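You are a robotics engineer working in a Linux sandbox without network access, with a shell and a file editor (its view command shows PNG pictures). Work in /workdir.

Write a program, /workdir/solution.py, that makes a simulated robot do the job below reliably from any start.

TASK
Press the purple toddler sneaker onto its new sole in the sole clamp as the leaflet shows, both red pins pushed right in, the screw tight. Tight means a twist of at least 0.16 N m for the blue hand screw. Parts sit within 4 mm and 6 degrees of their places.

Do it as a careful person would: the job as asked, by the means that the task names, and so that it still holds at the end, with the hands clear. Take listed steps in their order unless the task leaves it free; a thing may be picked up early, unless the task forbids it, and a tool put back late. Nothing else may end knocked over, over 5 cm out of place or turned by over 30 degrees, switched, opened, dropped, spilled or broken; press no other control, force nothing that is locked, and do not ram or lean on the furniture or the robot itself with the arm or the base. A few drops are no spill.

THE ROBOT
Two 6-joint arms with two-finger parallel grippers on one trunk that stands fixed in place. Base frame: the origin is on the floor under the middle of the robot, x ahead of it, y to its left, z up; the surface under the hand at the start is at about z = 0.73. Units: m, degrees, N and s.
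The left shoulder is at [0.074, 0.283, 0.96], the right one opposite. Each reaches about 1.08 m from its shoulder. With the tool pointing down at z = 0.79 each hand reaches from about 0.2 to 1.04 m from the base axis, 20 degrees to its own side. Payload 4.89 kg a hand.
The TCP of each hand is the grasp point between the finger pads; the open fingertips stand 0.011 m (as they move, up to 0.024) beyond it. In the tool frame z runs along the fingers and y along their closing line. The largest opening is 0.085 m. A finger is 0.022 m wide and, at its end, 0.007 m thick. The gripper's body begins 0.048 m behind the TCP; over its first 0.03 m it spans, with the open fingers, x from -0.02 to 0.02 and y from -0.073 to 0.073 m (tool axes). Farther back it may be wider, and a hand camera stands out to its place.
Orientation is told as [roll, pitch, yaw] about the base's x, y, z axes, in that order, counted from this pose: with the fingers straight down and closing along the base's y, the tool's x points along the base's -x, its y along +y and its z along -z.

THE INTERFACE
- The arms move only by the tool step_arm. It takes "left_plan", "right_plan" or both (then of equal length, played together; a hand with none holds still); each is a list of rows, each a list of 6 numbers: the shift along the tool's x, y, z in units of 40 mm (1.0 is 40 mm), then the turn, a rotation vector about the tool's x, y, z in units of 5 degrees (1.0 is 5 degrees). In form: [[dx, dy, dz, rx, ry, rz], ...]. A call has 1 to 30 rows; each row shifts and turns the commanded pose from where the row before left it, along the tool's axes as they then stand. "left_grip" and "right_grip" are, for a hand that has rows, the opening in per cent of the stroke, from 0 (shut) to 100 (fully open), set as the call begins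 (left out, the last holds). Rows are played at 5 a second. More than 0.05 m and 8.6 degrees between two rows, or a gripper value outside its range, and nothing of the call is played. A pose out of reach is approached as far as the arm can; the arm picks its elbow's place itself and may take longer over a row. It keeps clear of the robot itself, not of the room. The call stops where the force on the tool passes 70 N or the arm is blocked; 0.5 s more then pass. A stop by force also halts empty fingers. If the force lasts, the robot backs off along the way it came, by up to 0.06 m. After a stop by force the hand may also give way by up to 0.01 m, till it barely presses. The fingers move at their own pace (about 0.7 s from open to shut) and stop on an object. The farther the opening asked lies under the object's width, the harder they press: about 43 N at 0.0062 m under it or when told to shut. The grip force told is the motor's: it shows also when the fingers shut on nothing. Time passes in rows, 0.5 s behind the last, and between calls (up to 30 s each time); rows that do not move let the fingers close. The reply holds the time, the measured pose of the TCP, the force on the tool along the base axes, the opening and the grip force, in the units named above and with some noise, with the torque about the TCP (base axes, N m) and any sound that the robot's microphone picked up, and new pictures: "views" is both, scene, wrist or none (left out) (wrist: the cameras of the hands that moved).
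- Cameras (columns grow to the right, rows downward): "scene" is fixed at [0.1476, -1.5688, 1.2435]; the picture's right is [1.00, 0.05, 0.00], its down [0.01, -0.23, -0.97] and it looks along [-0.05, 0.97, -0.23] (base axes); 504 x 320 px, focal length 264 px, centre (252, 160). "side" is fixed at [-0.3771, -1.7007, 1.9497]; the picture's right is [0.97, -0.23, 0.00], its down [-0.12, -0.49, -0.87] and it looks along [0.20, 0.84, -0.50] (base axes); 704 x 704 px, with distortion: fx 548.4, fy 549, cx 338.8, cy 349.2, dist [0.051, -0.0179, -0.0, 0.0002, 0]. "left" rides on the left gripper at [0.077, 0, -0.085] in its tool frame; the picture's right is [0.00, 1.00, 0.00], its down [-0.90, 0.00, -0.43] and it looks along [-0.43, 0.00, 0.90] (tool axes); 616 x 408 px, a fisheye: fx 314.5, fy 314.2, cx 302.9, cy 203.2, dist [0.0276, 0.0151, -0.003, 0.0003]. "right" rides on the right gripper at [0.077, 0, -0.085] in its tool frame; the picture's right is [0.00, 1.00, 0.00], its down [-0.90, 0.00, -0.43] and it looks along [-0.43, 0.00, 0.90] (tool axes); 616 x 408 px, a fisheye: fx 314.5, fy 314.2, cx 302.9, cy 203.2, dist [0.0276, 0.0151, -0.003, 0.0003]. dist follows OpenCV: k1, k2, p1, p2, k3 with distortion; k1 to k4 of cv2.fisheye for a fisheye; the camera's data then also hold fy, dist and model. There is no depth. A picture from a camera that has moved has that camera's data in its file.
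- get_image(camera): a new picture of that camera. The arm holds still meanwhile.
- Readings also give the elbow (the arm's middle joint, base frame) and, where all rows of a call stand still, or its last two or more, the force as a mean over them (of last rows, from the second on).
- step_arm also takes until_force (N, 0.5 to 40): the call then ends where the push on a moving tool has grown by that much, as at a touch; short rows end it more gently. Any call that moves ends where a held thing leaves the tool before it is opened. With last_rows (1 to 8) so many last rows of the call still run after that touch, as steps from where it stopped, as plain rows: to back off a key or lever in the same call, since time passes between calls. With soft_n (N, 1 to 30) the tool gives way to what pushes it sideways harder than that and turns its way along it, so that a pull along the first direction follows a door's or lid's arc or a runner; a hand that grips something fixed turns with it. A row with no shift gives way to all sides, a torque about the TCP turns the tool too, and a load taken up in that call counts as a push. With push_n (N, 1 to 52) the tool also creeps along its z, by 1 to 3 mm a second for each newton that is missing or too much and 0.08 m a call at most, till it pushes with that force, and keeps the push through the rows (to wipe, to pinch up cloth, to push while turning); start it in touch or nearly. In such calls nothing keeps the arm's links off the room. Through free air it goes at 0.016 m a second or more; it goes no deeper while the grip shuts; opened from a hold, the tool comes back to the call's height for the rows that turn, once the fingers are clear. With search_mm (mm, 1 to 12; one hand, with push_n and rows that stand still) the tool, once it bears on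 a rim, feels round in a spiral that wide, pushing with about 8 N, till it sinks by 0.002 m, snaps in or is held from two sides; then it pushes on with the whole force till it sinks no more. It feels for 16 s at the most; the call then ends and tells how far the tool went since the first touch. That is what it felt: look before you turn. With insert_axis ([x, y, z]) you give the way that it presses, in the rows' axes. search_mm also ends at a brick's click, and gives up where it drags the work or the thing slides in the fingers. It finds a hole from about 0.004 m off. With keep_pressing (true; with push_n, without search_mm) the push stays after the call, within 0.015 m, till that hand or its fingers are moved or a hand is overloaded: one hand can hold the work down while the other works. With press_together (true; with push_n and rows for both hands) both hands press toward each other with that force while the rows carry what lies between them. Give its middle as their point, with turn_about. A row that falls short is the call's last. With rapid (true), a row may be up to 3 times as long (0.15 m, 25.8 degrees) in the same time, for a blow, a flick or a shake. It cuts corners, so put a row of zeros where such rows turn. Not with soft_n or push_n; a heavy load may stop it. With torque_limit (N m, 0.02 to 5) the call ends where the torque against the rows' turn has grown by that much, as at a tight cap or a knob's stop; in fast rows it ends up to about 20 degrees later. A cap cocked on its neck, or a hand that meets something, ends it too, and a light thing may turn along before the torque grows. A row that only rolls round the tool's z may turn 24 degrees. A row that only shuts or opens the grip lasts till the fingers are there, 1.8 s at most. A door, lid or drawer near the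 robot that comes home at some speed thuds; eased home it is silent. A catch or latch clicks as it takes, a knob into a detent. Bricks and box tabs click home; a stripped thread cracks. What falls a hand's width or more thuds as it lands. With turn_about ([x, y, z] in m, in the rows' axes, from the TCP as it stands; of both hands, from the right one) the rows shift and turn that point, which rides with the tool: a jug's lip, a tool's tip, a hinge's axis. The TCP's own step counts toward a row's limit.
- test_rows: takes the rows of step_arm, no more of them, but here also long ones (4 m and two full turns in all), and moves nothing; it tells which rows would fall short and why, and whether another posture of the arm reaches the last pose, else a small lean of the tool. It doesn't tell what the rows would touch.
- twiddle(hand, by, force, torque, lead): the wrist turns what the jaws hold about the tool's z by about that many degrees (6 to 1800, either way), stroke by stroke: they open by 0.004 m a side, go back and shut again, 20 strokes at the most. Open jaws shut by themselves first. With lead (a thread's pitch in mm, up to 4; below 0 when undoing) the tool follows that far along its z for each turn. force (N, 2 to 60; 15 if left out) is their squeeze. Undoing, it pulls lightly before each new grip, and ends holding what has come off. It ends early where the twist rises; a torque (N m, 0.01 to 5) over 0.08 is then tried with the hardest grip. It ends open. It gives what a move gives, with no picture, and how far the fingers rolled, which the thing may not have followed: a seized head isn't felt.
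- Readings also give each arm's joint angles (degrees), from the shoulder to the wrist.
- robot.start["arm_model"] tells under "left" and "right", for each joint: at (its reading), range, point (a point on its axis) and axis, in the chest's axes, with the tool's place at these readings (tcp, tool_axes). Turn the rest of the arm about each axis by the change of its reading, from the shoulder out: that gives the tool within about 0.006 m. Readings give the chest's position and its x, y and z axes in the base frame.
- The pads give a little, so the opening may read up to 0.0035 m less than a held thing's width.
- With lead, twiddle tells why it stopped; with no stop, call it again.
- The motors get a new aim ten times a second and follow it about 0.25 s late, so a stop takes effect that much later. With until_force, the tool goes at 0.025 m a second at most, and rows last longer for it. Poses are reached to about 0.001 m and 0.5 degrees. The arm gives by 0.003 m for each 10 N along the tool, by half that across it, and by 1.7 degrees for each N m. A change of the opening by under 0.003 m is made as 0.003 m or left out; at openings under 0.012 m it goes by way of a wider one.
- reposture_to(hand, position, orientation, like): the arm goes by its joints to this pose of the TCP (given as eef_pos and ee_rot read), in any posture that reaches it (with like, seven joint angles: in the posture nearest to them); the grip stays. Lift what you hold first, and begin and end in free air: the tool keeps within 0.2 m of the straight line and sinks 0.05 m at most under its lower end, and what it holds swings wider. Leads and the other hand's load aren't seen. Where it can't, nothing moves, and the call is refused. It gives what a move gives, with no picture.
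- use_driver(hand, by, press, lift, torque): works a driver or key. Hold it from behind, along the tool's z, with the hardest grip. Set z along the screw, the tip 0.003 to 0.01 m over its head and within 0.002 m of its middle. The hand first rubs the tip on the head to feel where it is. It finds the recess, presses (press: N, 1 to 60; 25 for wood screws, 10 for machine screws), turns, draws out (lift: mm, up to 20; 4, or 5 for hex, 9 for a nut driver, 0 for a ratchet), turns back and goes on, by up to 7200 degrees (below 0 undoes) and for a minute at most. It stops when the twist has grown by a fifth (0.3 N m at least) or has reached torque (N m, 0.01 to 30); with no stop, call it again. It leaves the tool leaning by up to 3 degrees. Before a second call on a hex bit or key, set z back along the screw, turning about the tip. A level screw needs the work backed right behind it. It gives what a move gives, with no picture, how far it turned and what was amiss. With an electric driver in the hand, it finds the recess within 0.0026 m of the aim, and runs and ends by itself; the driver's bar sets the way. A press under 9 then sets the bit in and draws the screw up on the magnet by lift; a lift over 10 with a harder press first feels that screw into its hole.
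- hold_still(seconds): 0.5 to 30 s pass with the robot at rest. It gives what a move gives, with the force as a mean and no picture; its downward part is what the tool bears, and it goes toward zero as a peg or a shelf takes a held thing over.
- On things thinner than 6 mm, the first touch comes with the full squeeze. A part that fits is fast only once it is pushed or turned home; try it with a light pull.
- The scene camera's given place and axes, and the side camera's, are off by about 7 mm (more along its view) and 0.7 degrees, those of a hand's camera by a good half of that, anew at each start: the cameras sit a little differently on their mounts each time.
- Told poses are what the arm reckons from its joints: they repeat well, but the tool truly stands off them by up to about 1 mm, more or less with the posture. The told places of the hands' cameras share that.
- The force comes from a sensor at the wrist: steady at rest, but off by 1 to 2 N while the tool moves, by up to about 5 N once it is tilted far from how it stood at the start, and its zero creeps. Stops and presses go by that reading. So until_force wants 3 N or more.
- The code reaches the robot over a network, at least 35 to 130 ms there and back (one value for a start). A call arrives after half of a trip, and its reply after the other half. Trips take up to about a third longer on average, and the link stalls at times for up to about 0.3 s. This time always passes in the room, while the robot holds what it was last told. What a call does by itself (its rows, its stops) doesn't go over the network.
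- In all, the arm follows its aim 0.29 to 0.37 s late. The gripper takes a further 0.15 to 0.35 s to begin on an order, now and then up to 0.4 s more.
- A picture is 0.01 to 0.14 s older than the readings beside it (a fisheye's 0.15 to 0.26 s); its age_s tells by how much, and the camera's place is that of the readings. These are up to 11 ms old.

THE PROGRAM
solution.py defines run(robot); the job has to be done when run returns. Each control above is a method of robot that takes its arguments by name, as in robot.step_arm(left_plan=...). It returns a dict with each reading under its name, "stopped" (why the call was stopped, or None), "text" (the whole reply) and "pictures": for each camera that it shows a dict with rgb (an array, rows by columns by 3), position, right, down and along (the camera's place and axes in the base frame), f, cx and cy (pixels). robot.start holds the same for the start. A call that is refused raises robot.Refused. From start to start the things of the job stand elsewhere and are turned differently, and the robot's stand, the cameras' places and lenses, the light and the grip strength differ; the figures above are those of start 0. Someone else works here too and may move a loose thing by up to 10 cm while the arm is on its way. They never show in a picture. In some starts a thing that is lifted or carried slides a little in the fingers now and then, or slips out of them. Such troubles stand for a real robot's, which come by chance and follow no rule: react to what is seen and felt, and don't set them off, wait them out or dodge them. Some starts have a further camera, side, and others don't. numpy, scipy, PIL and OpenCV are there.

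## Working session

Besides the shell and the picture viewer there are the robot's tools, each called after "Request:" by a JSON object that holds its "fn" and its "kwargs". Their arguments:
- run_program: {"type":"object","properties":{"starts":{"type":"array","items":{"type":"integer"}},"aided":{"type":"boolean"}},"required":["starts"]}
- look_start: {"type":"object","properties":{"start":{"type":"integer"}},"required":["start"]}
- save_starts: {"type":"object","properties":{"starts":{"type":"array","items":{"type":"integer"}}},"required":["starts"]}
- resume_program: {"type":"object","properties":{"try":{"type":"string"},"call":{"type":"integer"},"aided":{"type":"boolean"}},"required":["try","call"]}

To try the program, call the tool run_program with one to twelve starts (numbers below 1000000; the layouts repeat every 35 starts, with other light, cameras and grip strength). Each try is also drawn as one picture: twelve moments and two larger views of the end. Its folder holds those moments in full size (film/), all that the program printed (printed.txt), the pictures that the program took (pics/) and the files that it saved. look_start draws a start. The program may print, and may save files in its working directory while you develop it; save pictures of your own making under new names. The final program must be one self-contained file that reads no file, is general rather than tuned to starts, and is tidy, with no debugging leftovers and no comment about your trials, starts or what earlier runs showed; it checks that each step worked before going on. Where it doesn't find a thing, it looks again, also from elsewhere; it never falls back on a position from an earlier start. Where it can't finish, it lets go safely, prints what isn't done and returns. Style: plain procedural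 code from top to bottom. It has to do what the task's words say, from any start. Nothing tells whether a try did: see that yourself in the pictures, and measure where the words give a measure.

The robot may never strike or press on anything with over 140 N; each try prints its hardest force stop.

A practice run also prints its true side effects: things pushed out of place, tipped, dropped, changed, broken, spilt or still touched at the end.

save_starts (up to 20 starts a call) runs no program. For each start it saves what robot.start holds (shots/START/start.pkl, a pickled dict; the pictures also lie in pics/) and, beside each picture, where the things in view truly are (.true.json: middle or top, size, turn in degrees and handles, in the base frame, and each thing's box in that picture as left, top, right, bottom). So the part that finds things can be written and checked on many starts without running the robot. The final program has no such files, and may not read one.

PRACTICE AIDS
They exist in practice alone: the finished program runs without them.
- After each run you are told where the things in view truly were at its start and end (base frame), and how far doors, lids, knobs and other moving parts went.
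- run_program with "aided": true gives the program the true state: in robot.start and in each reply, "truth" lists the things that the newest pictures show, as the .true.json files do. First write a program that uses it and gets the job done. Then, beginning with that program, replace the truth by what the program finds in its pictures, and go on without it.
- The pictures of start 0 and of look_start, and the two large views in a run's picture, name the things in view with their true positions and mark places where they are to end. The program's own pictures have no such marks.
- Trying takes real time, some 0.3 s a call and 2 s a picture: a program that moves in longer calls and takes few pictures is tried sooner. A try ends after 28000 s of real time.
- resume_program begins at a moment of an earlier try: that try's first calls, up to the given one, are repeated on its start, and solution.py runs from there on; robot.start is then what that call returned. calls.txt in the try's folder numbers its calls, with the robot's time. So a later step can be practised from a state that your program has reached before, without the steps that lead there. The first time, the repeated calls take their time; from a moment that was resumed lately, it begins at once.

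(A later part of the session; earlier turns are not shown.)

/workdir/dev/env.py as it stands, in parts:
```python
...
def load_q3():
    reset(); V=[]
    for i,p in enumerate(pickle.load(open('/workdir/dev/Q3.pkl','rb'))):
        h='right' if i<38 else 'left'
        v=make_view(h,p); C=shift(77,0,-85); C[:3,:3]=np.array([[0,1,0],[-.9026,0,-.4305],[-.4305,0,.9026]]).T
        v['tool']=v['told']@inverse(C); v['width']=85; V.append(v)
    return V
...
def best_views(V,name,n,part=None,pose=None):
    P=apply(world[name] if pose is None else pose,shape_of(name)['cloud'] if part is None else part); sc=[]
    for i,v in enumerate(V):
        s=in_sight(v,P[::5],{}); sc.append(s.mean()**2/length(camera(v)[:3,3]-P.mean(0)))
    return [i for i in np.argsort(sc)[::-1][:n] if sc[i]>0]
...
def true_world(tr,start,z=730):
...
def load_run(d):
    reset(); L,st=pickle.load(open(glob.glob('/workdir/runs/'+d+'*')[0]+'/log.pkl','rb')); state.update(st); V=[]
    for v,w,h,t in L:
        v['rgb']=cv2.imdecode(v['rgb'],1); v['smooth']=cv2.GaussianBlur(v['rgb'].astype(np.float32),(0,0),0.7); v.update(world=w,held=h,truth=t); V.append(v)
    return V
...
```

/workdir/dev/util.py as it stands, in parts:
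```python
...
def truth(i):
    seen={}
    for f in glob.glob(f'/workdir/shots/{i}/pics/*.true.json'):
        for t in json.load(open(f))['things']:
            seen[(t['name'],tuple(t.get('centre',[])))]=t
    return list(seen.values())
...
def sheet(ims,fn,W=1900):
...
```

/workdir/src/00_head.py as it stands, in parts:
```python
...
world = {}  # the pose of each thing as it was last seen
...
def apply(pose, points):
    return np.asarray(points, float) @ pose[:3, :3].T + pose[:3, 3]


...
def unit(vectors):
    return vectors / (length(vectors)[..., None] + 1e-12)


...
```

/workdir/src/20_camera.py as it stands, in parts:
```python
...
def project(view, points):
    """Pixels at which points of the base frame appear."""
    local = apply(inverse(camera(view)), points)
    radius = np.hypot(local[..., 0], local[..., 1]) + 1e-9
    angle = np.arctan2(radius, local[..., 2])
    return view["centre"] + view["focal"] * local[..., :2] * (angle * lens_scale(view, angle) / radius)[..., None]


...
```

```bash
cd /workdir && cat src/40_search.py src/50_plan.py
```

```text
# ---------------------------------------------------------------- finding things

# Limits of (pinkness, yellowness), both counted from the colour of the bench.
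COLOURS = {"red": ((0.25, -0.38), (2, 0.2)), "purple": ((0.15, -2), (1, -0.33)), "blue": ((-0.4, -2), (0.12, -0.44)),
           "yellow": ((-1, 0.3), (0, 2)), "tan": ((0.04, -0.1), (0.14, 0.15)), "wood": ((-0.07, 0.045), (0.05, 0.4)),
           "grey": ((-0.12, -0.45), (0.12, -0.11))}
# The ways in which a thing can rest on the bench, the usual one first.
RESTS = {"pin": [shift(z=9), shift(z=14) @ turn(x=90), shift(z=18) @ turn(y=-90)],
         "screw": [shift(z=8.8) @ turn(y=-97), shift(z=66), shift(z=7) @ turn(y=180)],
         "block": [shift(), shift(0, 35, 13.5) @ turn(x=90)]}
CELL = 2.0
ON_BENCH = (4, 4, 0, 0, 0, 6)


def hues(view):
    red, green, blue = np.moveaxis(np.log(cv2.GaussianBlur(view["smooth"], (0, 0), 1.0) + 8), 2, 0)
    return np.dstack([red - green - 0.55 * (green - blue), green - blue])


def bench_hue(views):
    """The commonest warm colour in these views."""
    found = np.concatenate([hues(view)[::4, ::4][view["smooth"][::4, ::4, 0] > 50] for view in views])
    return np.median(found[found[:, 1] > 0.12], axis=0)


def painted(view, colour):
    """Where the view shows this colour."""
    if colour not in view:
        view[colour] = cv2.inRange(hues(view) - state["hue"][view["hand"]], *COLOURS[colour])
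    return view[colour]


def colour_share(name, pose, views):
    """How much of the thing would be in sight, and how much of that has its colours."""
    shape = shape_of(name)
    every = len(shape["skin"]) // 400 + 1
    points, colours = apply(pose, shape["skin"][::every]), shape["colour"][::every]
    normals, sums = shape["normal"][::every] @ pose[:3, :3].T, np.zeros(2)
    for view in views:
        facing = np.maximum(0, (unit(camera(view)[:3, 3] - points) * normals).sum(1))
        weight = facing * in_sight(view, points, {**world, name: pose}) / facing.sum()
        right = sum(sample(painted(view, colour), project(view, points)[None])[0] / 255 * (colours == colour)
                    for colour in set(colours))
        sums += weight.sum(), weight @ right
    return sums[0], sums[1] / (sums[0] + 0.05)


def good_views(name, pose, views, count):
    """The views that show most of the thing, from nearby."""
    cloud = shape_of(name)["cloud"]
    points = apply(pose, cloud[::len(cloud) // 40])
    others = {other: place for other, place in world.items() if other != name}
    worth = [in_sight(view, points, others).mean() ** 2 / length(camera(view)[:3, 3] - points.mean(0)) for view in views]
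    return [views[i] for i in np.argsort(worth)[::-1][:count] if worth[i] > 0]


def bench_map(views, points, reading):
    """The mean of what the views read at a grid of points; near views count more."""
    votes, voters = 0.0, 0.3
    for view in views:
        pixels = project(view, points)
        weight = cv2.erode(sample(free_pixels(view), pixels), None) * (350 / length(points - camera(view)[:3, 3]))
        votes, voters = votes + weight[..., None] * reading(view, pixels), voters + weight[..., None]
    return np.float32(votes / voters)


def doubled(x, y):
    """A direction at twice its angle, so that opposite ones are the same."""
    return np.stack([x * x - y * y, 2 * x * y], -1)


def edge_directions(view, pixels):
    flat = sample(cv2.GaussianBlur(view["smooth"], (0, 0), 1.0), pixels)
    hue = unit(flat)
    changes = [3.5 * change - 2.5 * hue * (change * hue).sum(-1, keepdims=True) for change in np.gradient(flat, axis=(0, 1))]
    across = doubled(*changes).sum(-2) / (length(flat)[..., None] + 40) ** 2
    return -across / (length(across)[..., None] + 0.0016)


def patch_filter(points, size):
    """A filter that answers to a patch shaped like these points from above."""
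    inside = np.zeros((2 * size + 1, 2 * size + 1), np.uint8)
    inside[tuple(np.round(points[:, :2] / CELL + size).astype(int).T)] = 1
    inside = cv2.morphologyEx(inside, cv2.MORPH_CLOSE, np.ones((5, 5), np.uint8))
    around = cv2.dilate(inside, cv2.getStructuringElement(cv2.MORPH_ELLIPSE, (11, 11))) - inside
    return (inside / inside.sum() - around / around.sum())[..., None]


def outline_filter(points, along, size):
    """A filter that answers to edges through these points."""
    directions, out = doubled(along[:, 0], along[:, 1]), np.zeros((2 * size + 1, 2 * size + 1, 2))
    np.add.at(out, tuple(np.round(points[:, :2] / CELL + size).astype(int).T), directions - 0.7 * directions.mean(0))
    return 2.5 * out / len(points)


def likely_poses(name, rest, views, area, count):
    """The places in the area where colours and outline fit the thing best."""
    shape = shape_of(name)
    grid = np.stack(np.meshgrid(*(np.arange(*span, CELL) for span in area[:2]), [state["bench"]], indexing="ij"), -1)[:, :, 0]
    skin, edge, along = apply(rest, shape["skin"]), apply(rest, shape["edge"]), shape["along"] @ rest[:3, :3].T
    level = creases(shape) & (abs(along[:, 2]) < 0.3)
    top = max(set(edge[level, 2].round()), key=lambda z: (abs(edge[level, 2] - z) < 1.5).sum() * (1.3 if z > 5 else 1))
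    rim = level & (abs(edge[:, 2] - top) < 3)
    patches = {colour: skin[shape["colour"] == colour] for colour in set(shape["colour"])}
    maps = [np.mean([bench_map(views, grid + [0, 0, height], lambda view, pixels: sample(painted(view, colour), pixels)[..., None] / 255)
                     for height in set(np.minimum(np.percentile(points[:, 2], [30, 60]), top).round())], axis=0)
            for colour, points in patches.items()]
    maps = cv2.split(np.dstack(maps + [bench_map(views, grid + [0, 0, top], edge_directions)]))
    size, yaws, scores = int(length(skin[:, :2]).max() / CELL) + 8, np.arange(*area[2], 5), []
    for yaw in yaws:
        spin = turn(z=yaw)
        filters = [patch_filter(apply(spin, points), size) for points in patches.values()]
        filters = cv2.split(np.dstack(filters + [outline_filter(apply(spin, edge[rim]), apply(spin, along[rim]), size)]))
        scores.append(sum(cv2.filter2D(one, -1, other, borderType=cv2.BORDER_REPLICATE) for one, other in zip(maps, filters)))
    poses, scores = [], np.array(scores)
    for _ in range(count):
        k, i, j = np.unravel_index(scores.argmax(), scores.shape)
        if scores[k, i, j] > 0.2:
            poses.append(shift(*grid[i, j]) @ turn(z=yaws[k]) @ rest)
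        scores[np.arange(k - 8, k + 9) % len(yaws), max(i - 15, 0):i + 16, max(j - 15, 0):j + 16] = 0
    return poses


def judged(name, pose, views, spread):
    """Fits a thing on the bench; gives how convincing that is, and its pose."""
    views = good_views(name, pose, views, 5)
    pose, agreement = fit(name, pose, views, spread)
    return agreement * colour_share(name, pose, views)[1], pose


def around(point, radius):
    return (point[0] - radius, point[0] + radius), (point[1] - radius, point[1] + radius), (0, 360)


def search(name, views, area):
    """Looks for a thing on the bench, within these spans of x, y and yaw; gives how convincing it is, and its pose."""
    twins = [pose for other, pose in world.items() if other != name and kind_of(other) == kind_of(name)]
    best = 0.0, None
    for rest in RESTS.get(kind_of(name), [shift()]):
        for guess in likely_poses(name, rest, views, around(best[1][:, 3], 90) if best[0] > 0.27 else area, 5):
            score, pose = judged(name, guess, views, ON_BENCH)
            if score > best[0] and all(apart(pose @ shift(-9), twin @ shift(-9))[0] > 16 for twin in twins):
                best = score, pose
    return best


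# ---------------------------------------------------------------- planning

# Where each thing may be gripped: a frame whose y is the closing line, the width there, how far the
# fingertips may pass the frame's origin, and what speaks against that grip.
FLAT_GRIPS = [(shift(x, y, 5) @ turn(z=-2), width, 4, cost)
              for x, y, width, cost in ((-24, -1.6, 50.5, 0), (-36, -1, 51, 1))]
GRIPS = {"pad": FLAT_GRIPS + [(shift(38, 0, 5), 66.5, 4, 3)],
         "sole": FLAT_GRIPS + [(shift(38, 0, 5), 66.5, 4, 3)],
         "sneaker": [(shift(-24, -1.7, 20) @ turn(z=-2), 49, 14, 0), (shift(-36, -1, 20) @ turn(z=-2), 49, 14, 1),
                     (shift(36, 0, 10), 64, 8, 3)],
         "block": [(shift(z=60), 27, 10, 0), (shift(z=55) @ turn(z=90), 52, 12, 3), (shift(z=42) @ turn(z=90), 52, 12, 3)],
         "beam": [(shift(x, 0, 11), 24, 9, abs(x) / 15) for x in (-3, 15, 35, -75)],
         "pin": [(shift(-15), 28, 8, 0), (shift(-9), 28, 8, 1), (shift(-15) @ turn(x=90), 18, 10, 2)],
         "screw": [(shift(), 56, 8, 0)] + [(shift(y=y) @ turn(x=90), 14, 8, 3) for y in (-24, 24)]}
SKEWS = [(0, 0), (5, 0), (-5, 0), (9, 0), (-9, 0), (0, 8), (0, -8), (0, 16), (0, -16)]
CORNERS = np.array(list(itertools.product((0, 1), repeat=3)))


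def obstacles(*but):
    return cKDTree(np.concatenate([[[0, 0, 0]]] + [apply(pose, shape_of(name)["cloud"])
                                                   for name, pose in world.items() if name not in but]))


def room(hand, joints, width, things, load=None):
    """How far the arm, the hand and its load (points in the tool's frame) stay off the bench and the things."""
    if joints is None:
        return -1.0
    tool, arm = links_at(hand, joints)
    boxes = hand_boxes(width)
    near = apply(inverse(tool), things.data)
    near = near[(near[:, 2] < 50) & (abs(near[:, 1]) < 100) & (abs(near[:, 0] - 20) < 105)]
    gaps = length(np.maximum(0, np.maximum(boxes[:, :1] - near, near - boxes[:, 1:])))
    heights = apply(tool, np.delete(boxes, (0, 3), 0)[:, CORNERS, (0, 1, 2)])[..., 2] - state["bench"]
    balls = np.concatenate([np.linspace(a, b, 6) for a, b in zip(arm, [*arm[1:], apply(tool, (0, 0, -140))])])
    arm_gaps = np.minimum(things.query(balls, distance_upper_bound=100)[0], balls[:, 2] - state["bench"]) - np.linspace(75, 45, 24)
    least = min(gaps.min(initial=25), heights.min(), arm_gaps.min())
    if load is not None:
        points = apply(tool, load)
        least = min(least, things.query(points, distance_upper_bound=25)[0].min(), points[:, 2].min() - state["bench"])
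    return least


def route(hand, start, goal, width, things, load):
    """Joint angles to swing through from start to goal without touching anything, or None."""
    def clear(a, b):
        share, sweep = 0.0, abs(b - a) @ [17, 17, 13, 8, 7, 3] + 1
        while share < 1:
            gap = room(hand, a + share * (b - a), width, things, load)
            if gap < min(15, *(0.7 * least + 0.1 * abs(a + share * (b - a) - end) @ [17, 17, 13, 8, 7, 3] for end, least in ends)):
                return False
            share += max(gap, 5) / sweep
        return True

    def detours(joints):
        pose = links_at(hand, joints)[0]
        options = [joints_for(hand, nudged(pose, (-back, 0, up))) for back in (0, 70, 150, 230) for up in (10, 50, 110, 190)]
        return [joints] + [option for option in options if option is not None and clear(joints, option)]

    ends = [(end, max(2, room(hand, end, width, things, load))) for end in (start, goal)]
    if clear(start, goal):
        return [start, goal]
    ways = [[start, a, b, goal] for a, b in itertools.product(detours(start), detours(goal))]
    ways.sort(key=lambda way: length(np.diff([links_at(hand, joints)[0][:3, 3] for joints in way], axis=0)).sum())
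    return next((way for way in ways if clear(way[1], way[2])), None)


def way_out(hand, pose, width, things, distance=55):
    """The room on the best straight way by which open fingers leave this pose, and the pose at its end."""
    best = -1.0, None
    for angle in np.radians([0, 25, -25, 50, -50, 80, -80]):
        poses = [pose @ shift(gone * np.sin(angle), 0, -gone * np.cos(angle)) for gone in np.linspace(distance, 8, 5)]
        if joints_for(hand, poses[0]) is not None:
            gaps = [room(hand, joints_for(hand, step), width, things) for step in poses]
            least = min(min(gaps), gaps[0] / 2)
            if least > best[0] + 1:
                best = least, poses[0]
            if least > 4:
                break
    return best


def grips_on(name, pose):
    """The ways to take a thing from the bench, as tool poses in the thing's frame.

    The fingers may come a little askew ("take"); the thing then lines up as they shut ("grip").
    """
    for (frame, width, depth, cost), lean, flip in itertools.product(GRIPS[kind_of(name)], range(-180, 180, 10), (0, 180)):
        grip = frame @ turn(y=lean) @ turn(z=flip) @ turn(y=180)
        tool = pose @ grip
        for yaw, roll in SKEWS if tool[2, 2] < -0.45 and abs(tool[2, 1]) < 0.2 else []:
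            take = nudged(tool, 0, roll * np.cross(tool[:3, 1], (0, 0, 1)) + (0, 0, yaw))
            across, closing, down = abs(take[2, :3])
            passing = min(depth, (take[2, 3] - state["bench"] - 1.5 - 11 * across - (width / 2 + 10) * closing) / down)
            if passing - width / 2 * closing > -3:
                back = shift(z=passing - finger_reach(width))
                yield {"take": inverse(pose) @ take @ back, "grip": grip @ back, "width": width,
                       "cost": cost + (depth - passing) / 3 + abs(yaw) / 4 + abs(roll) / 3}


def stretch(hand, pose):
    """What speaks against a tool pose for the arm: a lean, and joints near their ends."""
    joints = joints_for(hand, pose, bend=16)
    if joints is None or abs(joints[5]) > 172:
        return np.inf
    return 2 * (1 + pose[2, 2]) + max(0, 32 - joints[2]) / 8 + max(0, abs(joints[5]) - 160) / 10


def crowding(hand, pose, width, things):
    """What speaks against a tool pose for lack of room."""
    gap = room(hand, joints_for(hand, pose), width, things)
    return max(0, 12 / (gap - 1) - 1.8) if gap > 2.5 else np.inf


def best_transfer(name, pose, goals, way):
    """The best hand, grip and goal to take a thing from this pose and bring it in along the way, or None."""
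    others, plans, best = obstacles(name), [], None
    everything = cKDTree(np.concatenate([others.data, apply(pose, shape_of(name)["cloud"])]))
    for hand, plan in itertools.product(HANDS, grips_on(name, pose)):
        cost = plan["cost"] + stretch(hand, pose @ plan["take"]) + max(0, -SIDE[hand] * pose[1, 3]) / 150
        cost += 3 * sum(max(apart(plan["grip"], failed)) < 8 for failed in state["failed grips"])
        if cost < np.inf:
            cost += crowding(hand, pose @ plan["take"], plan["width"] + GAP, others)
        for goal in goals if cost < np.inf else []:
            total = cost + stretch(hand, goal @ plan["grip"]) + stretch(hand, nudged(goal, way) @ plan["grip"]) / 2
            plans.append({**plan, "cost": total, "hand": hand, "goal": goal, "way": way})
    for plan in sorted(plans, key=lambda plan: plan["cost"]):
        hand, width, limit = plan["hand"], plan["width"] + GAP, best["cost"] if best else np.inf
        if plan["cost"] >= limit:
            break
        start, end = pose @ plan["take"], plan["goal"] @ plan["grip"]
        plan["cost"] += max(crowding(hand, nudged(end, share * way), width, others) for share in (0, 0.5, 1))
        if (plan["cost"] < limit and room(hand, joints_for(hand, start), width, everything) > 1.5
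                and way_out(hand, start, width, everything)[0] > 1.5 and way_out(hand, end, width, others)[0] > 1.5):
            best = plan
    return best


def free_spots(name):
    """Poses on the bench in front of the clamp where the thing would lie clear of the others, the roomiest first."""
    others, rest, spots = obstacles(name), RESTS.get(kind_of(name), [shift()])[0], []
    for x, y, yaw in itertools.product(range(-300, 301, 50), range(-210, -60, 35), range(0, 360, 45)):
        pose = world["clamp"] @ shift(x, y) @ turn(z=yaw) @ rest
        points = apply(pose, shape_of(name)["cloud"][::4])
        gap = min(40, others.query(points, distance_upper_bound=40)[0].min())
        if gap > 10 and apply(inverse(world["clamp"]), points)[:, 1].min() > -262:
            spots.append((apart(pose, world[name])[0] / 10 + abs(x) / 20 - gap, pose))
    return [pose for _, pose in sorted(spots, key=lambda spot: spot[0])]


def best_detour(name, goals, way):
    """The best transfer to a free spot from which the thing can be taken again and brought to a goal, or None."""
    plans = []
    for spot in free_spots(name)[:90]:
        first = best_transfer(name, world[name], [spot], np.array([0, 0, 30.0]))
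        second = first and best_transfer(name, spot, goals, way)
        if second:
            plans.append({**first, "cost": first["cost"] + second["cost"]})
        if len(plans) == 8:
            break
    return min(plans, key=lambda plan: plan["cost"], default=None)
```

```bash
cd /workdir && cat src/60_moves.py src/70_job.py dev/tools.py dev/m.py dev/env.py build.sh
```

```text
# ---------------------------------------------------------------- looking and moving

# Views of the bench: x, y to the hand's own side, height over the bench, yaw and lean.
SURVEY = [(700, 270, 250, 0, -12), (780, 60, 250, 0, 8), (800, 280, 240, 80, 0), (950, 280, 240, 0, 22),
          (820, 230, 240, -80, 0), (940, 280, 230, -150, 22), (700, 200, 200, -150, 0)]


def look(hand):
    play(hand, [], rest=1, views="wrist")
    return make_view(hand, state["reply"]["pictures"][hand])


def slide(hand, pose, pace=12.0, **options):
    return play(hand, straight(tool_now(hand), pose, pace), **options)


def move(hand, pose, pace=12.0):
    """A straight move through free air."""
    if slide(hand, pose, pace):
        raise Setback(state["reply"]["stopped"])


def travel(hand, pose, width=None):
    """Takes a hand, and what it holds, round the things on the bench to a pose."""
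    held, goal = state["held"].get(hand), joints_for(hand, pose)
    load = held and apply(held["pose"], shape_of(held["name"])["cloud"][::2])
    way = goal is not None and route(hand, joints_now(hand), goal, max(opening(hand), width or 0),
                                     obstacles(held and held["name"]), load)
    if not way:
        raise Setback("there is no free way for the %s hand" % hand)
    if play(hand, swing(hand, way, 22 if held else 32), width):
        raise Setback(state["reply"]["stopped"])
    if apart(tool_now(hand), pose)[0] > 1.5:
        move(hand, pose)


def park(hand):
    pose = pointing_down(520, SIDE[hand] * 480, state["bench"] + 290)
    if max(apart(tool_now(hand), pose)) > 10:
        travel(hand, pose)


def park_other(hand):
    park(HANDS[1 - HANDS.index(hand)])


def survey(hand):
    park_other(hand)
    views = []
    for x, y, height, yaw, lean in SURVEY:
        travel(hand, pointing_down(x, SIDE[hand] * y, state["bench"] + height, -SIDE[hand] * yaw, lean), OPEN)
        views.append(look(hand))
    return views


def whole_bench():
    y = world["clamp"][1, 3] if "clamp" in world else 0
    return (560, 1220), (y - 450, y + 620), (0, 360)


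def learn_the_bench():
    """Calibrates the cameras and finds the clamp, the parts and what else stands in the way."""
    views = survey("right") + survey("left")
    calibrate(views)
    state["hue"] = {hand: bench_hue([view for view in views if view["hand"] == hand]) for hand in HANDS}
    for name in ("clamp", "leaflet", "stand", "brush", *PLACES):
        score, pose = search(name, views, whole_bench()[:2] + ((-150, -30) if name == "leaflet" else (0, 360),))
        if score > (0.22 if name in PLACES else 0.13):
            world[name] = pose
    if "clamp" not in world:
        raise Setback("the clamp was not found")


def views_of(point):
    """Pictures of a place from three sides."""
    hand, views = HANDS[int(point[1] < 0)], []
    park_other(hand)
    for yaw in sorted((-100, 0, 100), reverse=bool(SIDE[hand] * joints_now(hand)[5] > 0)):
        poses = [pointing_down(*point[:2], state["bench"], yaw, lean) @ shift(0, 0, -distance)
                 for lean in (0, 15, 30, 45) for distance in (220, 180, 280)]
        for pose in [pose for pose in poses if room(hand, joints_for(hand, pose), OPEN, obstacles()) > 20][:1]:
            travel(hand, pose, OPEN)
            views.append(look(hand))
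    return views


def find(name):
    """Looks for a thing round the place where it was last seen, then all over the bench."""
    last, score = world.pop(name, None), 0.0
    if last is not None:
        score, pose = search(name, views_of(last[:3, 3]), around(last[:3, 3], 180))
    if score < 0.25:
        score, pose = search(name, survey("right") + survey("left"), whole_bench())
    note("find", name, score)
    if score < 0.22:
        raise Setback("the %s was not found" % name)
    world[name] = pose


def pick(name, plan):
    """Takes a thing from the bench and lifts it a little."""
    hand, width = plan["hand"], plan["width"] + GAP
    park_other(hand)
    hover = way_out(hand, world[name] @ plan["take"], width, obstacles())[1]
    travel(hand, hover, width)
    score, pose = judged(name, world[name], [look(hand)], ON_BENCH)
    note("pick", name, score, diff(world[name], pose))
    if score < 0.2:
        raise Setback("the %s is no longer where it was" % name)
    move(hand, pose @ inverse(world[name]) @ hover)
    world[name] = pose
    if slide(hand, pose @ plan["take"], 4, until_force=6):
        raise Setback("the fingers met something")
    score, pose = judged(name, world[name], [look(hand)], ON_BENCH)
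    note("  down", score, diff(world[name], pose), diff(world[name] @ plan["take"], tool_now(hand)), force(hand))
    play(hand, [], plan["width"] - 8 if name == "pad" else 0, rest=6)
    note("  shut", opening(hand), state["reply"][hand + "_finger_force"], force(hand))
    if abs(opening(hand) - plan["width"]) > 17:
        raise Setback("the grip missed the %s" % name)
    state["held"][hand] = {"name": name, "pose": inverse(plan["grip"]), "width": plan["width"]}
    lifts = [nudged(tool_now(hand), (-back, 0, 30)) for back in (0, 5, 10)]
    move(hand, next(pose for pose in lifts if joints_for(hand, pose, 0) is not None), 6)
    follow_load(look(hand))


def follow_load(view):
    """Sees how the thing lies in the fingers."""
    held = state["held"][view["hand"]]
    name, grip = held["name"], view["tool"] @ shift(z=finger_reach(view["width"]) - 6)
    squash = np.diag([1, view["width"] / (held["width"] + 2) if name == "pad" else 1, 1, 1])
    pose, agreement = fit(name, view["tool"] @ held["pose"] @ squash, [view], (5, 1.5, 3, 2, 5, 3), grip)
    pose = pose @ np.linalg.inv(squash)
    note("  load", agreement, colour_share(name, pose, [view]), diff(view["tool"] @ held["pose"], pose), view["width"])
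    held["pose"], world[name] = inverse(view["tool"]) @ pose, pose


def aim(hand, goal):
    """Looks at the load and the clamp; gives the tool pose that puts the load at the goal."""
    view = look(hand)
    follow_load(view)
    clamp, agreement = fit("clamp", world["clamp"], [view], (1.5, 1.5, 1, 0.2, 0.2, 0.3))
    note("  clamp", agreement, diff(world["clamp"], clamp))
    return clamp @ inverse(world["clamp"]) @ goal @ inverse(state["held"][hand]["pose"])


def let_go(hand):
    """Opens the fingers and draws them away from the thing."""
    held = state["held"].pop(hand)
    world[held["name"]] = tool_now(hand) @ held["pose"]
    play(hand, [], held["width"] + GAP, rest=5)
    move(hand, way_out(hand, tool_now(hand), held["width"] + GAP, obstacles())[1], 8)


def set_down(name, plan):
    hand, way = plan["hand"], plan["way"]
    travel(hand, nudged(plan["goal"], way) @ inverse(state["held"][hand]["pose"]))
    for _ in range(2):
        end = aim(hand, plan["goal"])
        move(hand, nudged(end, way))
    slide(hand, nudged(end, (0, 0, 4)), 3, until_force=5) or slide(hand, nudged(end, (0, 0, -3)), 0.7, until_force=3)
    note("  placed", state["reply"]["stopped"], tool_now(hand)[:3, 3] - end[:3, 3], force(hand))
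    aim(hand, plan["goal"])
    let_go(hand)
    view = look(hand)
    pose, agreement = fit(name, plan["goal"], [view], (3, 3, 2, 2, 2, 3))
    note("  after", agreement, diff(plan["goal"], pose))


# ---------------------------------------------------------------- the job

# Where each part goes, in the clamp's frame (x to the toe, y away from the robot), and from where it comes in.
PLACES = {"pad": ([shift(z=16)], (0, 0, 42)),
          "sole": ([shift(z=26)], (0, 0, 32)),
          "sneaker": ([shift(z=36)], (0, 0, 22)),
          "block": ([shift(-41, 0, 39) @ turn(z=yaw) for yaw in (0, 180)], (0, 0, 66)),
          "beam": ([shift(z=124.5)], (0, 0, 38)),
          "first pin": ([shift(-120.5, -18, 135.5) @ turn(z=90)], (0, -60, 0)),
          "second pin": ([shift(120.5, -18, 135.5) @ turn(z=90)], (0, -60, 0)),
          "screw": ([shift(-41, 0, 200.5) @ turn(z=yaw) for yaw in range(0, 360, 30)], (0, 0, 34))}


import pickle
np.set_printoptions(precision=2, suppress=True, linewidth=200)
LOG=[]; NOTES=[]; CALLS=[0]
def diff(a,b):
    d=inverse(a)@b; return np.r_[d[:3,3],rotvec(d)]
def note(*a):
    f=lambda x: '%.2f'%x if isinstance(x,(float,np.floating)) else str(np.array(x)) if isinstance(x,tuple) else str(x)
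    NOTES.append('[c%d v%d] '%(CALLS[0],len(LOG)-1)+' '.join(f(x) for x in a))
_look=look
def look(hand):
    v=_look(hand)
    LOG.append(({k:(x if k!='rgb' else cv2.imencode('.png',x)[1]) for k,x in v.items() if k!='smooth'},dict(world),{h:dict(x) for h,x in state['held'].items()},state['reply'].get('truth')))
    return v
class Counted:
    def __init__(s,r): s.r=r; s.start=r.start; s.Refused=r.Refused
    def __getattr__(s,k):
        def f(**a):
            out=getattr(s.r,k)(**a); CALLS[0]+=1
            t=[l for l in out['text'].split('\n') if any(w in l.lower() for w in('sound','short','reach','heard'))]
            if t: note('TEXT',' / '.join(t)[:300])
            return out
        return f
SNAP={}
def snap(label):
    SNAP[CALLS[0]]=pickle.dumps(({k:v for k,v in state.items() if k not in('robot','reply')},world)); note('SNAP',label)
def restore(robot,folder,call):
    s,w=pickle.loads(pickle.load(open(folder+'/snap.pkl','rb'))[call]); state.update(s,robot=robot,reply=robot.start); world.update(w); CALLS[0]=call
def finish():
    pickle.dump((LOG,{k:state.get(k) for k in('mount','bench','hue')}),open('log.pkl','wb')); pickle.dump(SNAP,open('snap.pkl','wb'))
    open('notes.txt','w').write('\n'.join(NOTES)+'\n')
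def run(robot):
    robot=Counted(robot)
    state.update({"robot": robot, "reply": robot.start, "bench": 730.0, "held": {}, "failed grips": [],
                  "arm": {hand: measure_arm(robot.start, hand) for hand in HANDS}, "mount": {hand: np.eye(4) for hand in HANDS}})
    try:
        learn_the_bench()
        for name in list(PLACES)[:5]:
            snap(name)
            goals,way=PLACES[name]
            for k in range(3):
                plan=best_transfer(name,world[name],[world['clamp']@g for g in goals],world['clamp'][:3,:3]@way)
                try: pick(name,plan); break
                except Setback as e: note(e); find(name)
            set_down(name,plan)
        snap('end')
    except Exception as e:
        import traceback; note(traceback.format_exc())
    finish()
import glob, pickle, sys, time; sys.path.insert(0,"/workdir/dev")
for _f in sorted(glob.glob('/workdir/src/*.py')): exec(compile(open(_f).read(), _f, 'exec'))
from util import sheet
np.set_printoptions(precision=2, suppress=True, linewidth=170)
_s=pickle.load(open('/workdir/shots/0/start.pkl','rb'))
def reset():
    state.clear(); world.clear()
    state.update(reply=_s, arm={h: measure_arm(_s, h) for h in HANDS}, fingers={h: np.eye(4) for h in HANDS}, mount={h: np.eye(4) for h in HANDS}, bench=730.0, held={}, done=[], heading={}); state['failed grips']=[]
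def load_survey(d):
    reset()
    log,tr=pickle.load(open(d+'/log.pkl','rb')); V=[]
    for h,T,w,p in log:
        v=make_view(h,p); v['tool']=T; v['width']=w; V.append(v)
    return V,list({(t['name'],tuple(t['centre'])):t for t in tr}.values())
SUR=sorted(glob.glob('/workdir/runs/006_*'),key=lambda d:int(d.split('start')[1]))
def load_q3():
    reset(); V=[]
    for i,p in enumerate(pickle.load(open('/workdir/dev/Q3.pkl','rb'))):
        h='right' if i<38 else 'left'
        v=make_view(h,p); C=shift(77,0,-85); C[:3,:3]=np.array([[0,1,0],[-.9026,0,-.4305],[-.4305,0,.9026]]).T
        v['tool']=v['told']@inverse(C); v['width']=85; V.append(v)
    return V
LYING=shift(z=8.8)@turn(y=-97)
def true_pose(kind,c,yaw,z=730):
    T=shift(1000*c[0],1000*c[1],z)@turn(z=yaw)
    if kind=='pin': return T@turn(z=90)@shift(-14.5,0,9)
    if kind=='screw': return T@turn(z=90)@shift(-29.3)@LYING
    return T
W3={'clamp':true_pose('',(.86,-.02),-90),'stand':true_pose('',(.89,-.325),-90),'pad':true_pose('',(0.744,0.345),-176),'sole':true_pose('',(0.885,0.213),170),
 'sneaker':true_pose('',(0.767,-0.262),86),'block':true_pose('',(0.656,-0.277),-164),'beam':true_pose('',(0.701,-0.034),-137),
 'first pin':true_pose('pin',(0.662,0.188),-140),'second pin':true_pose('pin',(0.662,-0.205),45),'screw':true_pose('screw',(0.854,-0.412),-169)}
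def crop(view,pts,size=460,gamma=0.6,dots=None,pad=12):
    """zoomed crop around 3D points with dots [(points,colour)]"""
    px=project(view,pts); lo=np.maximum(px.min(0)-pad,0); hi=np.minimum(px.max(0)+pad,[615,407])
    if (hi-lo).min()<20: return None
    s=size/(hi-lo).max(); M=np.array([[s,0,-lo[0]*s],[0,s,-lo[1]*s]])
    im=cv2.warpAffine(view['rgb'][:,:,::-1],M,tuple(((hi-lo)*s).astype(int).tolist()),flags=cv2.INTER_CUBIC)
    im=(255*(im/255.)**gamma).astype(np.uint8)
    for P,c in dots or []:
        for p in ((project(view,P) if P.shape[1]==3 else P)-lo)*s: cv2.circle(im,(int(p[0]*16),int(p[1]*16)),12,c,-1,cv2.LINE_AA,4)
    return im
def best_views(V,name,n,part=None,pose=None):
    P=apply(world[name] if pose is None else pose,shape_of(name)['cloud'] if part is None else part); sc=[]
    for i,v in enumerate(V):
        s=in_sight(v,P[::5],{}); sc.append(s.mean()**2/length(camera(v)[:3,3]-P.mean(0)))
    return [i for i in np.argsort(sc)[::-1][:n] if sc[i]>0]
def show(V,name,n=8,size=620,part=None,pose=None):
    pose=world[name] if pose is None else pose
    P=apply(pose,shape_of(name)['cloud'] if part is None else part); ims=[]
    for i in best_views(V,name,n,part,pose):
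        e,_=visible_edges(V[i],name,pose,1200)
        im=crop(V[i],P,size,dots=[(e,(0,255,0))],gamma=0.6)
        if im is not None: cv2.putText(im,str(i),(3,14),0,0.5,(0,0,255)); ims.append(im)
    return ims
def diff(a,b):
    d=inverse(a)@b; return np.r_[d[:3,3],rotvec(d)]
KIND={'shaped foam pad':'pad','small white sole':'sole','purple toddler sneaker':'sneaker','wooden pressing block':'block','cross beam':'beam','red lock pin':'pin','blue hand screw':'screw','press leaflet':'leaflet','small polishing brush':'brush'}
def true_world(tr,start,z=730):
    sh={13:-50,1:50,5:50,24:50,21:100}.get(start%35,0)/1000
    W={'clamp':true_pose('',(.86,-.02+sh),-90,z),'stand':true_pose('',(.89,-.325+sh),-90,z)}
    for t in tr:
        k=KIND.get(t['name'])
        if k:
            P=true_pose(k,t['centre'],t['yaw'],z)
            if k=='screw' and t['tilt']<20: P=true_pose('',t['centre'],t['yaw']+90,z)@shift(z=66)
            W[k if k!='pin' else ('second pin' if 'first pin' in W else 'first pin')]=P
    return W
import os
def cal_survey(d):
    V,tr=load_survey(d); f=d+'/cal.pkl'
    if not os.path.exists(f):
        calibrate(V); pickle.dump((state['mount'],state['bench']),open(f,'wb'))
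    state['mount'],state['bench']=pickle.load(open(f,'rb'))
    return V,true_world(tr,int(d.split('start')[1]),state['bench'])
def load_run(d):
    reset(); L,st=pickle.load(open(glob.glob('/workdir/runs/'+d+'*')[0]+'/log.pkl','rb')); state.update(st); V=[]
    for v,w,h,t in L:
        v['rgb']=cv2.imdecode(v['rgb'],1); v['smooth']=cv2.GaussianBlur(v['rgb'].astype(np.float32),(0,0),0.7); v.update(world=w,held=h,truth=t); V.append(v)
    return V
def overlay(v,W=None,names=None,gamma=0.7,label=''):
    world.clear(); world.update(W or v['world']); im=(255*(v['rgb'][:,:,::-1]/255.)**gamma).astype(np.uint8).copy()
    for n in (names if names is not None else world):
        if n in world:
            for p in project(v,visible_edges(v,n,world[n],400)[0]): cv2.circle(im,(int(p[0]*16),int(p[1]*16)),8,(0,255,0),-1,cv2.LINE_AA,4)
    cv2.putText(im,label,(3,14),0,0.5,(0,0,255)); return im
cat /workdir/src/*.py /workdir/dev/tools.py /workdir/dev/${1:-m}.py > /workdir/solution.py
```

View /workdir/start0/pics/000_side.png

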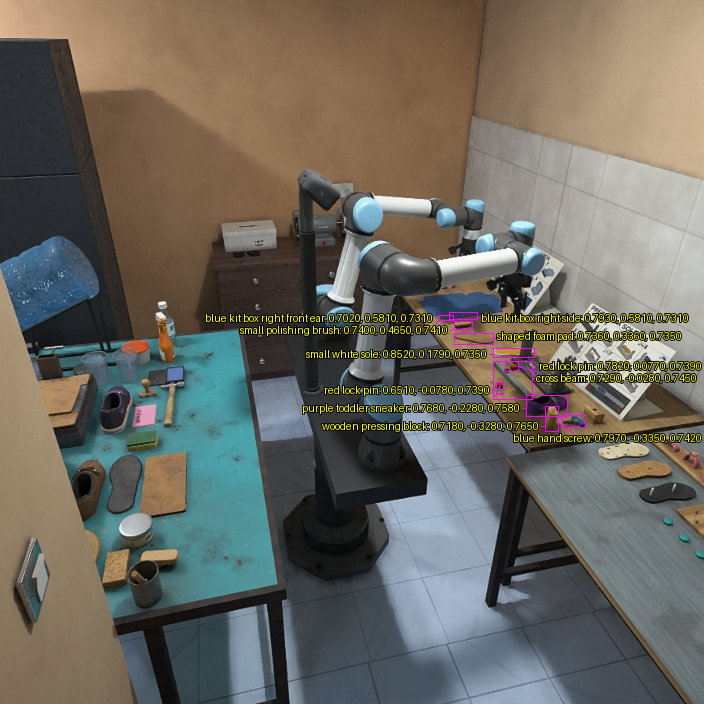

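```bash
cd /workdir && cat runs/010_start10/notes.txt; ls runs/010_start10 runs; ls v pics | head -80; cat dev/see.py dev/util.py
```

```text
[c32 v13] SNAP pad
[c34 v14] pick pad 0.49 [-0.01 -0.21  0.    0.    0.   -0.16]
[c37 v15]   down 0.40 [-0.16 -0.47  0.    0.    0.   -0.04] [ 0.09  0.62  1.42 -0.2  -0.1  -0.22] [-1.02 -0.54 -0.01]
[c38 v15]   shut 44.70 7.00 [-1.46 -0.64  1.67]
[c40 v16]   load 0.53 [0.94 0.88] [-0.04 -0.44  0.09  0.35  0.14  0.97] 44.40
[c42 v17]   load 0.55 [0.93 0.9 ] [-0.7  -0.03  0.36 -0.61 -0.3  -0.12] 44.40
[c42 v17]   clamp 0.53 [ 0.1  -0.52 -0.46 -0.01  0.01 -0.05]
[c44 v18]   load 0.56 [0.93 0.9 ] [ 0.32 -0.04  0.36 -0.44 -0.08  0.02] 44.40
[c44 v18]   clamp 0.52 [ 0.22 -0.57 -0.25 -0.01  0.01 -0.06]
[c47 v18]   placed stopped in row 6 (left hand): the force on the tool changed by as much as was asked; the commanded pose now lies on the row's line, as far along as the tool got [0.04 0.23 1.14] [-0.6 -0.7  0.4]
[c48 v19]   load 0.57 [0.93 0.9 ] [-0.25 -0.37 -0.12  0.03 -0.45 -0.29] 44.40
[c48 v19]   clamp 0.47 [ 0.05 -0.62 -0.35 -0.01  0.02 -0.08]
[c51 v20]   after 0.67 [ 0.05 -0.62  0.07  0.25 -0.08 -0.63]
[c51 v20] SNAP sole
[c54 v21] pick sole 0.37 [-0.42 -0.72  0.    0.    0.    0.05]
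[c57 v22]   down 0.54 [-0.05 -0.01  0.    0.    0.   -0.13] [ 0.27  0.03 -0.28 -0.   -0.1  -0.2 ] [-0.63 -1.24  0.46]
[c58 v22]   shut 50.40 24.00 [-0.95 -1.24  0.78]
[c60 v23]   load 0.54 [0.96 0.9 ] [-0.67 -0.03 -3.65  0.01  1.07  0.29] 50.40
[c64 v24]   load 0.56 [0.96 0.9 ] [-0.5  -0.36  0.32 -0.14  0.01 -0.09] 50.40
[c64 v24]   clamp 0.46 [ 0.18 -0.72 -0.4  -0.01  0.   -0.08]
[c66 v25]   load 0.56 [0.96 0.9 ] [ 0.2   0.22  0.33 -0.04 -0.03 -0.01] 50.40
[c66 v25]   clamp 0.51 [ 0.15 -0.49 -0.28 -0.01  0.01 -0.08]
[c69 v25]   placed stopped in row 11 (left hand): the force on the tool changed by as much as was asked; the commanded pose now lies on the row's line, as far along as the tool got [-0.31  0.06 -2.31] [-0.6 -0.9 -0.2]
[c70 v26]   load 0.58 [0.97 0.9 ] [-0.09  0.1  -0.04 -0.37  1.16 -0.1 ] 50.40
[c70 v26]   clamp 0.47 [-0.32 -0.49 -0.29  0.    0.01 -0.04]
[c73 v27]   after 0.69 [ 0.3  -0.84  0.13 -0.12 -0.11 -0.33]
[c73 v27] SNAP sneaker
[c77 v28] pick sneaker 0.00 [-2.01  2.9   0.    0.    0.   -6.02]
[c77 v28] the sneaker is no longer where it was
[c83 v31] find sneaker 0.37
[c85 v32] pick sneaker 0.18 [-0.33  0.18  0.    0.    0.   -0.18]
[c85 v32] the sneaker is no longer where it was
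[c91 v35] find sneaker 0.31
[c93 v36] pick sneaker 0.18 [-0.28 -0.07  0.    0.    0.   -0.03]
[c93 v36] the sneaker is no longer where it was
[c99 v39] find sneaker 0.34
[c99 v39] Traceback (most recent call last):
  File "solution.py", line 1078, in run
    set_down(name,plan)
    ~~~~~~~~^^^^^^^^^^^
  File "solution.py", line 1009, in set_down
    travel(hand, nudged(plan["goal"], way) @ inverse(state["held"][hand]["pose"]))
                                                     ~~~~~~~~~~~~~^^^^^^
KeyError: 'right'

runs:
003_start0
004_start3
005_start3
006_start0
006_start1
006_start10
006_start12
006_start15
006_start2
006_start24
006_start31
006_start4
006_start5
006_start7
006_start9
007_start10
008_start10
009_start10
010_start10

runs/010_start10:
calls.txt
film
film.png
log.pkl
notes.txt
pics
printed.txt
snap.pkl
solution.py
pics:

v:
a.png
b.png
c.png
o00.png
o01.png
o02.png
o03.png
o04.png
o05.png
o06.png
o07.png
o08.png
o09.png
o10.png
o11.png
o12.png
o13.png
o14.png
o15.png
o16.png
o17.png
o18.png
o19.png
o20.png
o21.png
o22.png
o23.png
o24.png
o25.png
o26.png
o27.png
o28.png
o29.png
o30.png
o31.png
o32.png
o33.png
o34.png
o35.png
r0.png
r1.png
r2.png
r3.png
r33.png
r34.png
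r35.png
r36.png
r4.png
r5.png
r6.png
r7.png
s3
# see.py run names idx...
exec(open('/workdir/dev/env.py').read())
V=load_run(sys.argv[1]); names=[n for n in sys.argv[2].split(',') if n]
sheet([overlay(V[i],V[min(i+1,len(V)-1)]['world'],names,label=str(i)) for i in map(int,sys.argv[3:]) if i<len(V)],'/workdir/v/a.png')
import numpy as np, cv2, json, pickle, glob
from scipy.spatial.transform import Rotation as Rot
def loadpic(f):
    j=json.load(open(f[:-4]+'.json')); j={k:(np.array(v) if isinstance(v,list) else v) for k,v in j.items()}
    j['rgb']=cv2.imread(f)[:,:,::-1].copy(); return j
def camR(p): return np.array([p['right'],p['down'],p['along']]).T
def proj(p,X):
    c=(np.asarray(X)-p['position'])@camR(p)
    r=np.hypot(c[...,0],c[...,1])+1e-12; t=np.arctan2(r,c[...,2]); k=p['dist']
    d=t*(1+k[0]*t**2+k[1]*t**4+k[2]*t**6+k[3]*t**8)/r
    return np.stack([p['cx']+p['f']*d*c[...,0],p['cy']+p['fy']*d*c[...,1]],-1)
def ortho(p,z,x0,x1,y0,y1,res):
    xs=np.arange(x1,x0,-res); ys=np.arange(y1,y0,-res)
    X,Y=np.meshgrid(xs,ys,indexing='ij'); uv=proj(p,np.stack([X,Y,X*0+z],-1)).astype(np.float32)
    return cv2.remap(p['rgb'],uv[...,0],uv[...,1],cv2.INTER_CUBIC)
def truth(i):
    seen={}
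    for f in glob.glob(f'/workdir/shots/{i}/pics/*.true.json'):
        for t in json.load(open(f))['things']:
            seen[(t['name'],tuple(t.get('centre',[])))]=t
    return list(seen.values())
def rays_cam(p,uv):
    uv=np.asarray(uv,float); x=(uv[...,0]-p['cx'])/p['f']; y=(uv[...,1]-p['cy'])/p['fy']; d=np.hypot(x,y)+1e-12; t=d.copy(); k=p['dist']
    for _ in range(8): t=d/(1+k[0]*t**2+k[1]*t**4+k[2]*t**6+k[3]*t**8)
    return np.stack([np.sin(t)*x/d,np.sin(t)*y/d,np.cos(t)],-1)
def rays(p,uv): return rays_cam(p,uv)@camR(p).T
def fixed(p,e):
    q=dict(p); R=camR(p); u,_,vt=np.linalg.svd(R); R=u@vt; q['position']=p['position']+R@e[:3]; R=R@Rot.from_rotvec(e[3:6]).as_matrix()
    q['right'],q['down'],q['along']=R.T; return q
def onplane(p,uv,z):
    d=rays(p,uv); return p['position']+d*((z-p['position'][2])/d[...,2])[...,None]
def tri(obs):
    A=np.zeros((3,3)); b=np.zeros(3)
    for p,uv in obs:
        d=rays(p,uv); M=np.eye(3)-np.outer(d,d); A+=M; b+=M@p['position']
    X=np.linalg.solve(A,b); return X,[np.linalg.norm(proj(p,X)-uv).round(1) for p,uv in obs]
def planeview(p,o,ex,ey,w,h,res,grid=0.01):
    a=np.arange(-w/2,w/2+1e-9,res); b=np.arange(h/2,-h/2-1e-9,-res); A,B=np.meshgrid(a,b)
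    uv=proj(p,np.array(o)+A[...,None]*np.array(ex,float)+B[...,None]*np.array(ey,float)).astype(np.float32)
    im=cv2.remap(p['rgb'],uv[...,0],uv[...,1],cv2.INTER_CUBIC)[:,:,::-1].copy()
    im=(255*(im/255.)**0.6).astype(np.uint8)
    if grid:
        for x in np.arange(-int(w/2/grid),int(w/2/grid)+1)*grid:
            cv2.putText(im,'%d'%round(x*1000),(int((x+w/2)/res)-10,im.shape[0]-3),0,0.35,(0,255,255),1)
            for y in np.arange(-int(h/2/grid),int(h/2/grid)+1)*grid:
                cv2.circle(im,(round((x+w/2)/res),round((h/2-y)/res)),1,(0,0,255) if abs(x*y)<1e-9 else (0,255,0),-1)
    return im
def axes(yaw):
    a=np.radians(yaw); return np.array([np.cos(a),np.sin(a),0]),np.array([-np.sin(a),np.cos(a),0])
def sheet(ims,fn,W=1900):
    rows=[[]];w=0
    for i in ims:
        if w+i.shape[1]>W and rows[-1]: rows.append([]); w=0
        rows[-1].append(i); w+=i.shape[1]
    W=max(sum(i.shape[1] for i in r) for r in rows)
    out=[]
    for r in rows:
        M=np.zeros((max(i.shape[0] for i in r),W,3),np.uint8); x=0
        for i in r: M[:i.shape[0],x:x+i.shape[1]]=i if i.ndim==3 else i[...,None]; x+=i.shape[1]
        out.append(M)
    cv2.imwrite(fn,np.vstack(out))
```

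```bash
cd /workdir/dev && cat > /tmp/a.py <<'E'
exec(open('env.py').read())
from util import truth
V=load_q3()
W=true_world(truth(3),3)
L=W['leaflet']; print(L)
world.update(W)
idx=best_views(V,'leaflet',6); print(idx)
ims=[]
a=np.arange(-215,215,0.3); b=np.arange(300,-5,-0.3); A,B=np.meshgrid(a,b)
d=unit(np.array([0,134,265.]))
P=np.stack([A,-96+B*d[1],B*d[2]],-1)
for i in idx[:1]:
    ims.append(cv2.remap(V[i]['rgb'][:,:,::-1].copy(),project(V[i],apply(L,P)).astype(np.float32),None,cv2.INTER_CUBIC))
sheet(ims,'/workdir/v/a.png')
E
python /tmp/a.py
```

```text
Traceback (most recent call last):
  File "/tmp/a.py", line 5, in <module>
    L=W['leaflet']; print(L)
      ~^^^^^^^^^^^
KeyError: 'leaflet'
```

View /workdir/v/a.png

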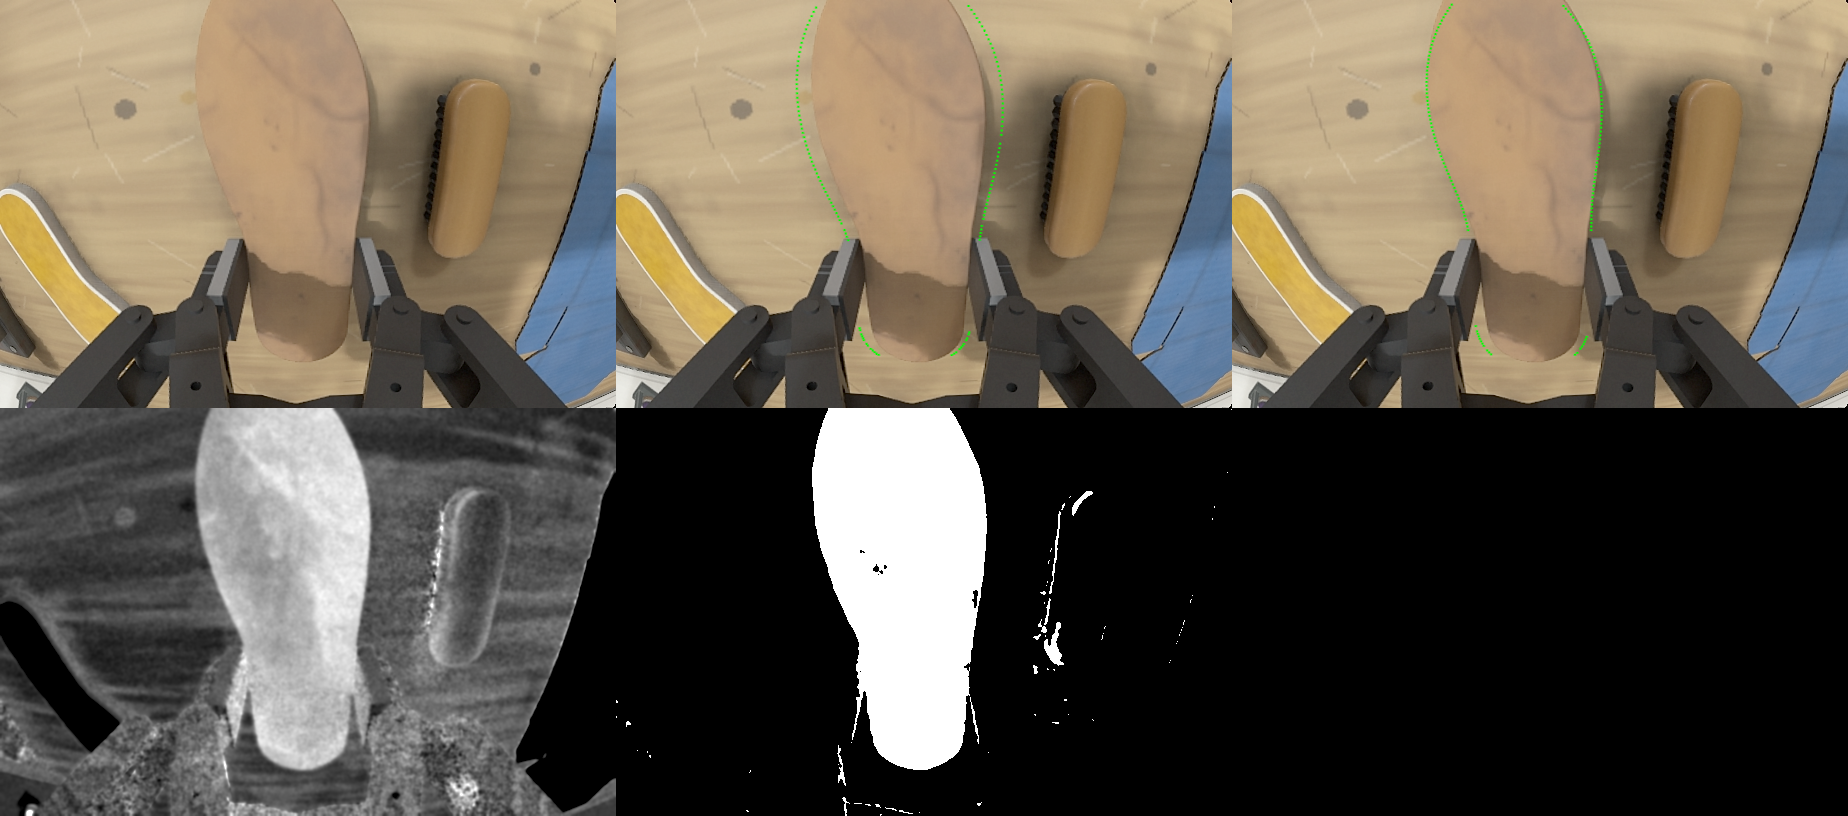

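```bash
cd /workdir/dev && cat > /tmp/a.py <<'E'
exec(open('env.py').read())
V=load_run('010')
world.update(V[14]['world']); L=world['leaflet']
idx=best_views(V,'leaflet',6); print(idx)
ims=[]
a=np.arange(-215,215,0.46); b=np.arange(300,-5,-0.46); A,B=np.meshgrid(a,b)
d=unit(np.array([0,134,265.]))
P=np.stack([A,-96+B*d[1],B*d[2]],-1)
for i in idx[:2]:
    ims.append(cv2.remap(V[i]['rgb'][:,:,::-1].copy(),project(V[i],apply(L,P)).astype(np.float32),None,cv2.INTER_CUBIC))
sheet(ims,'/workdir/v/a.png')
E
python /tmp/a.py; ls ../runs/003_start0/pics | head -30
```

```text
[np.int64(10), np.int64(3), np.int64(1), np.int64(8), np.int64(12), np.int64(11)]
000_left.json
000_left.png
000_right.json
000_right.png
000_scene.json
000_scene.png
000_side.json
000_side.png
002_right.json
002_right.png
004_right.json
004_right.png
007_right.json
007_right.png
009_right.json
009_right.png
011_right.json
011_right.png
014_right.json
014_right.png
016_right.json
016_right.png
```

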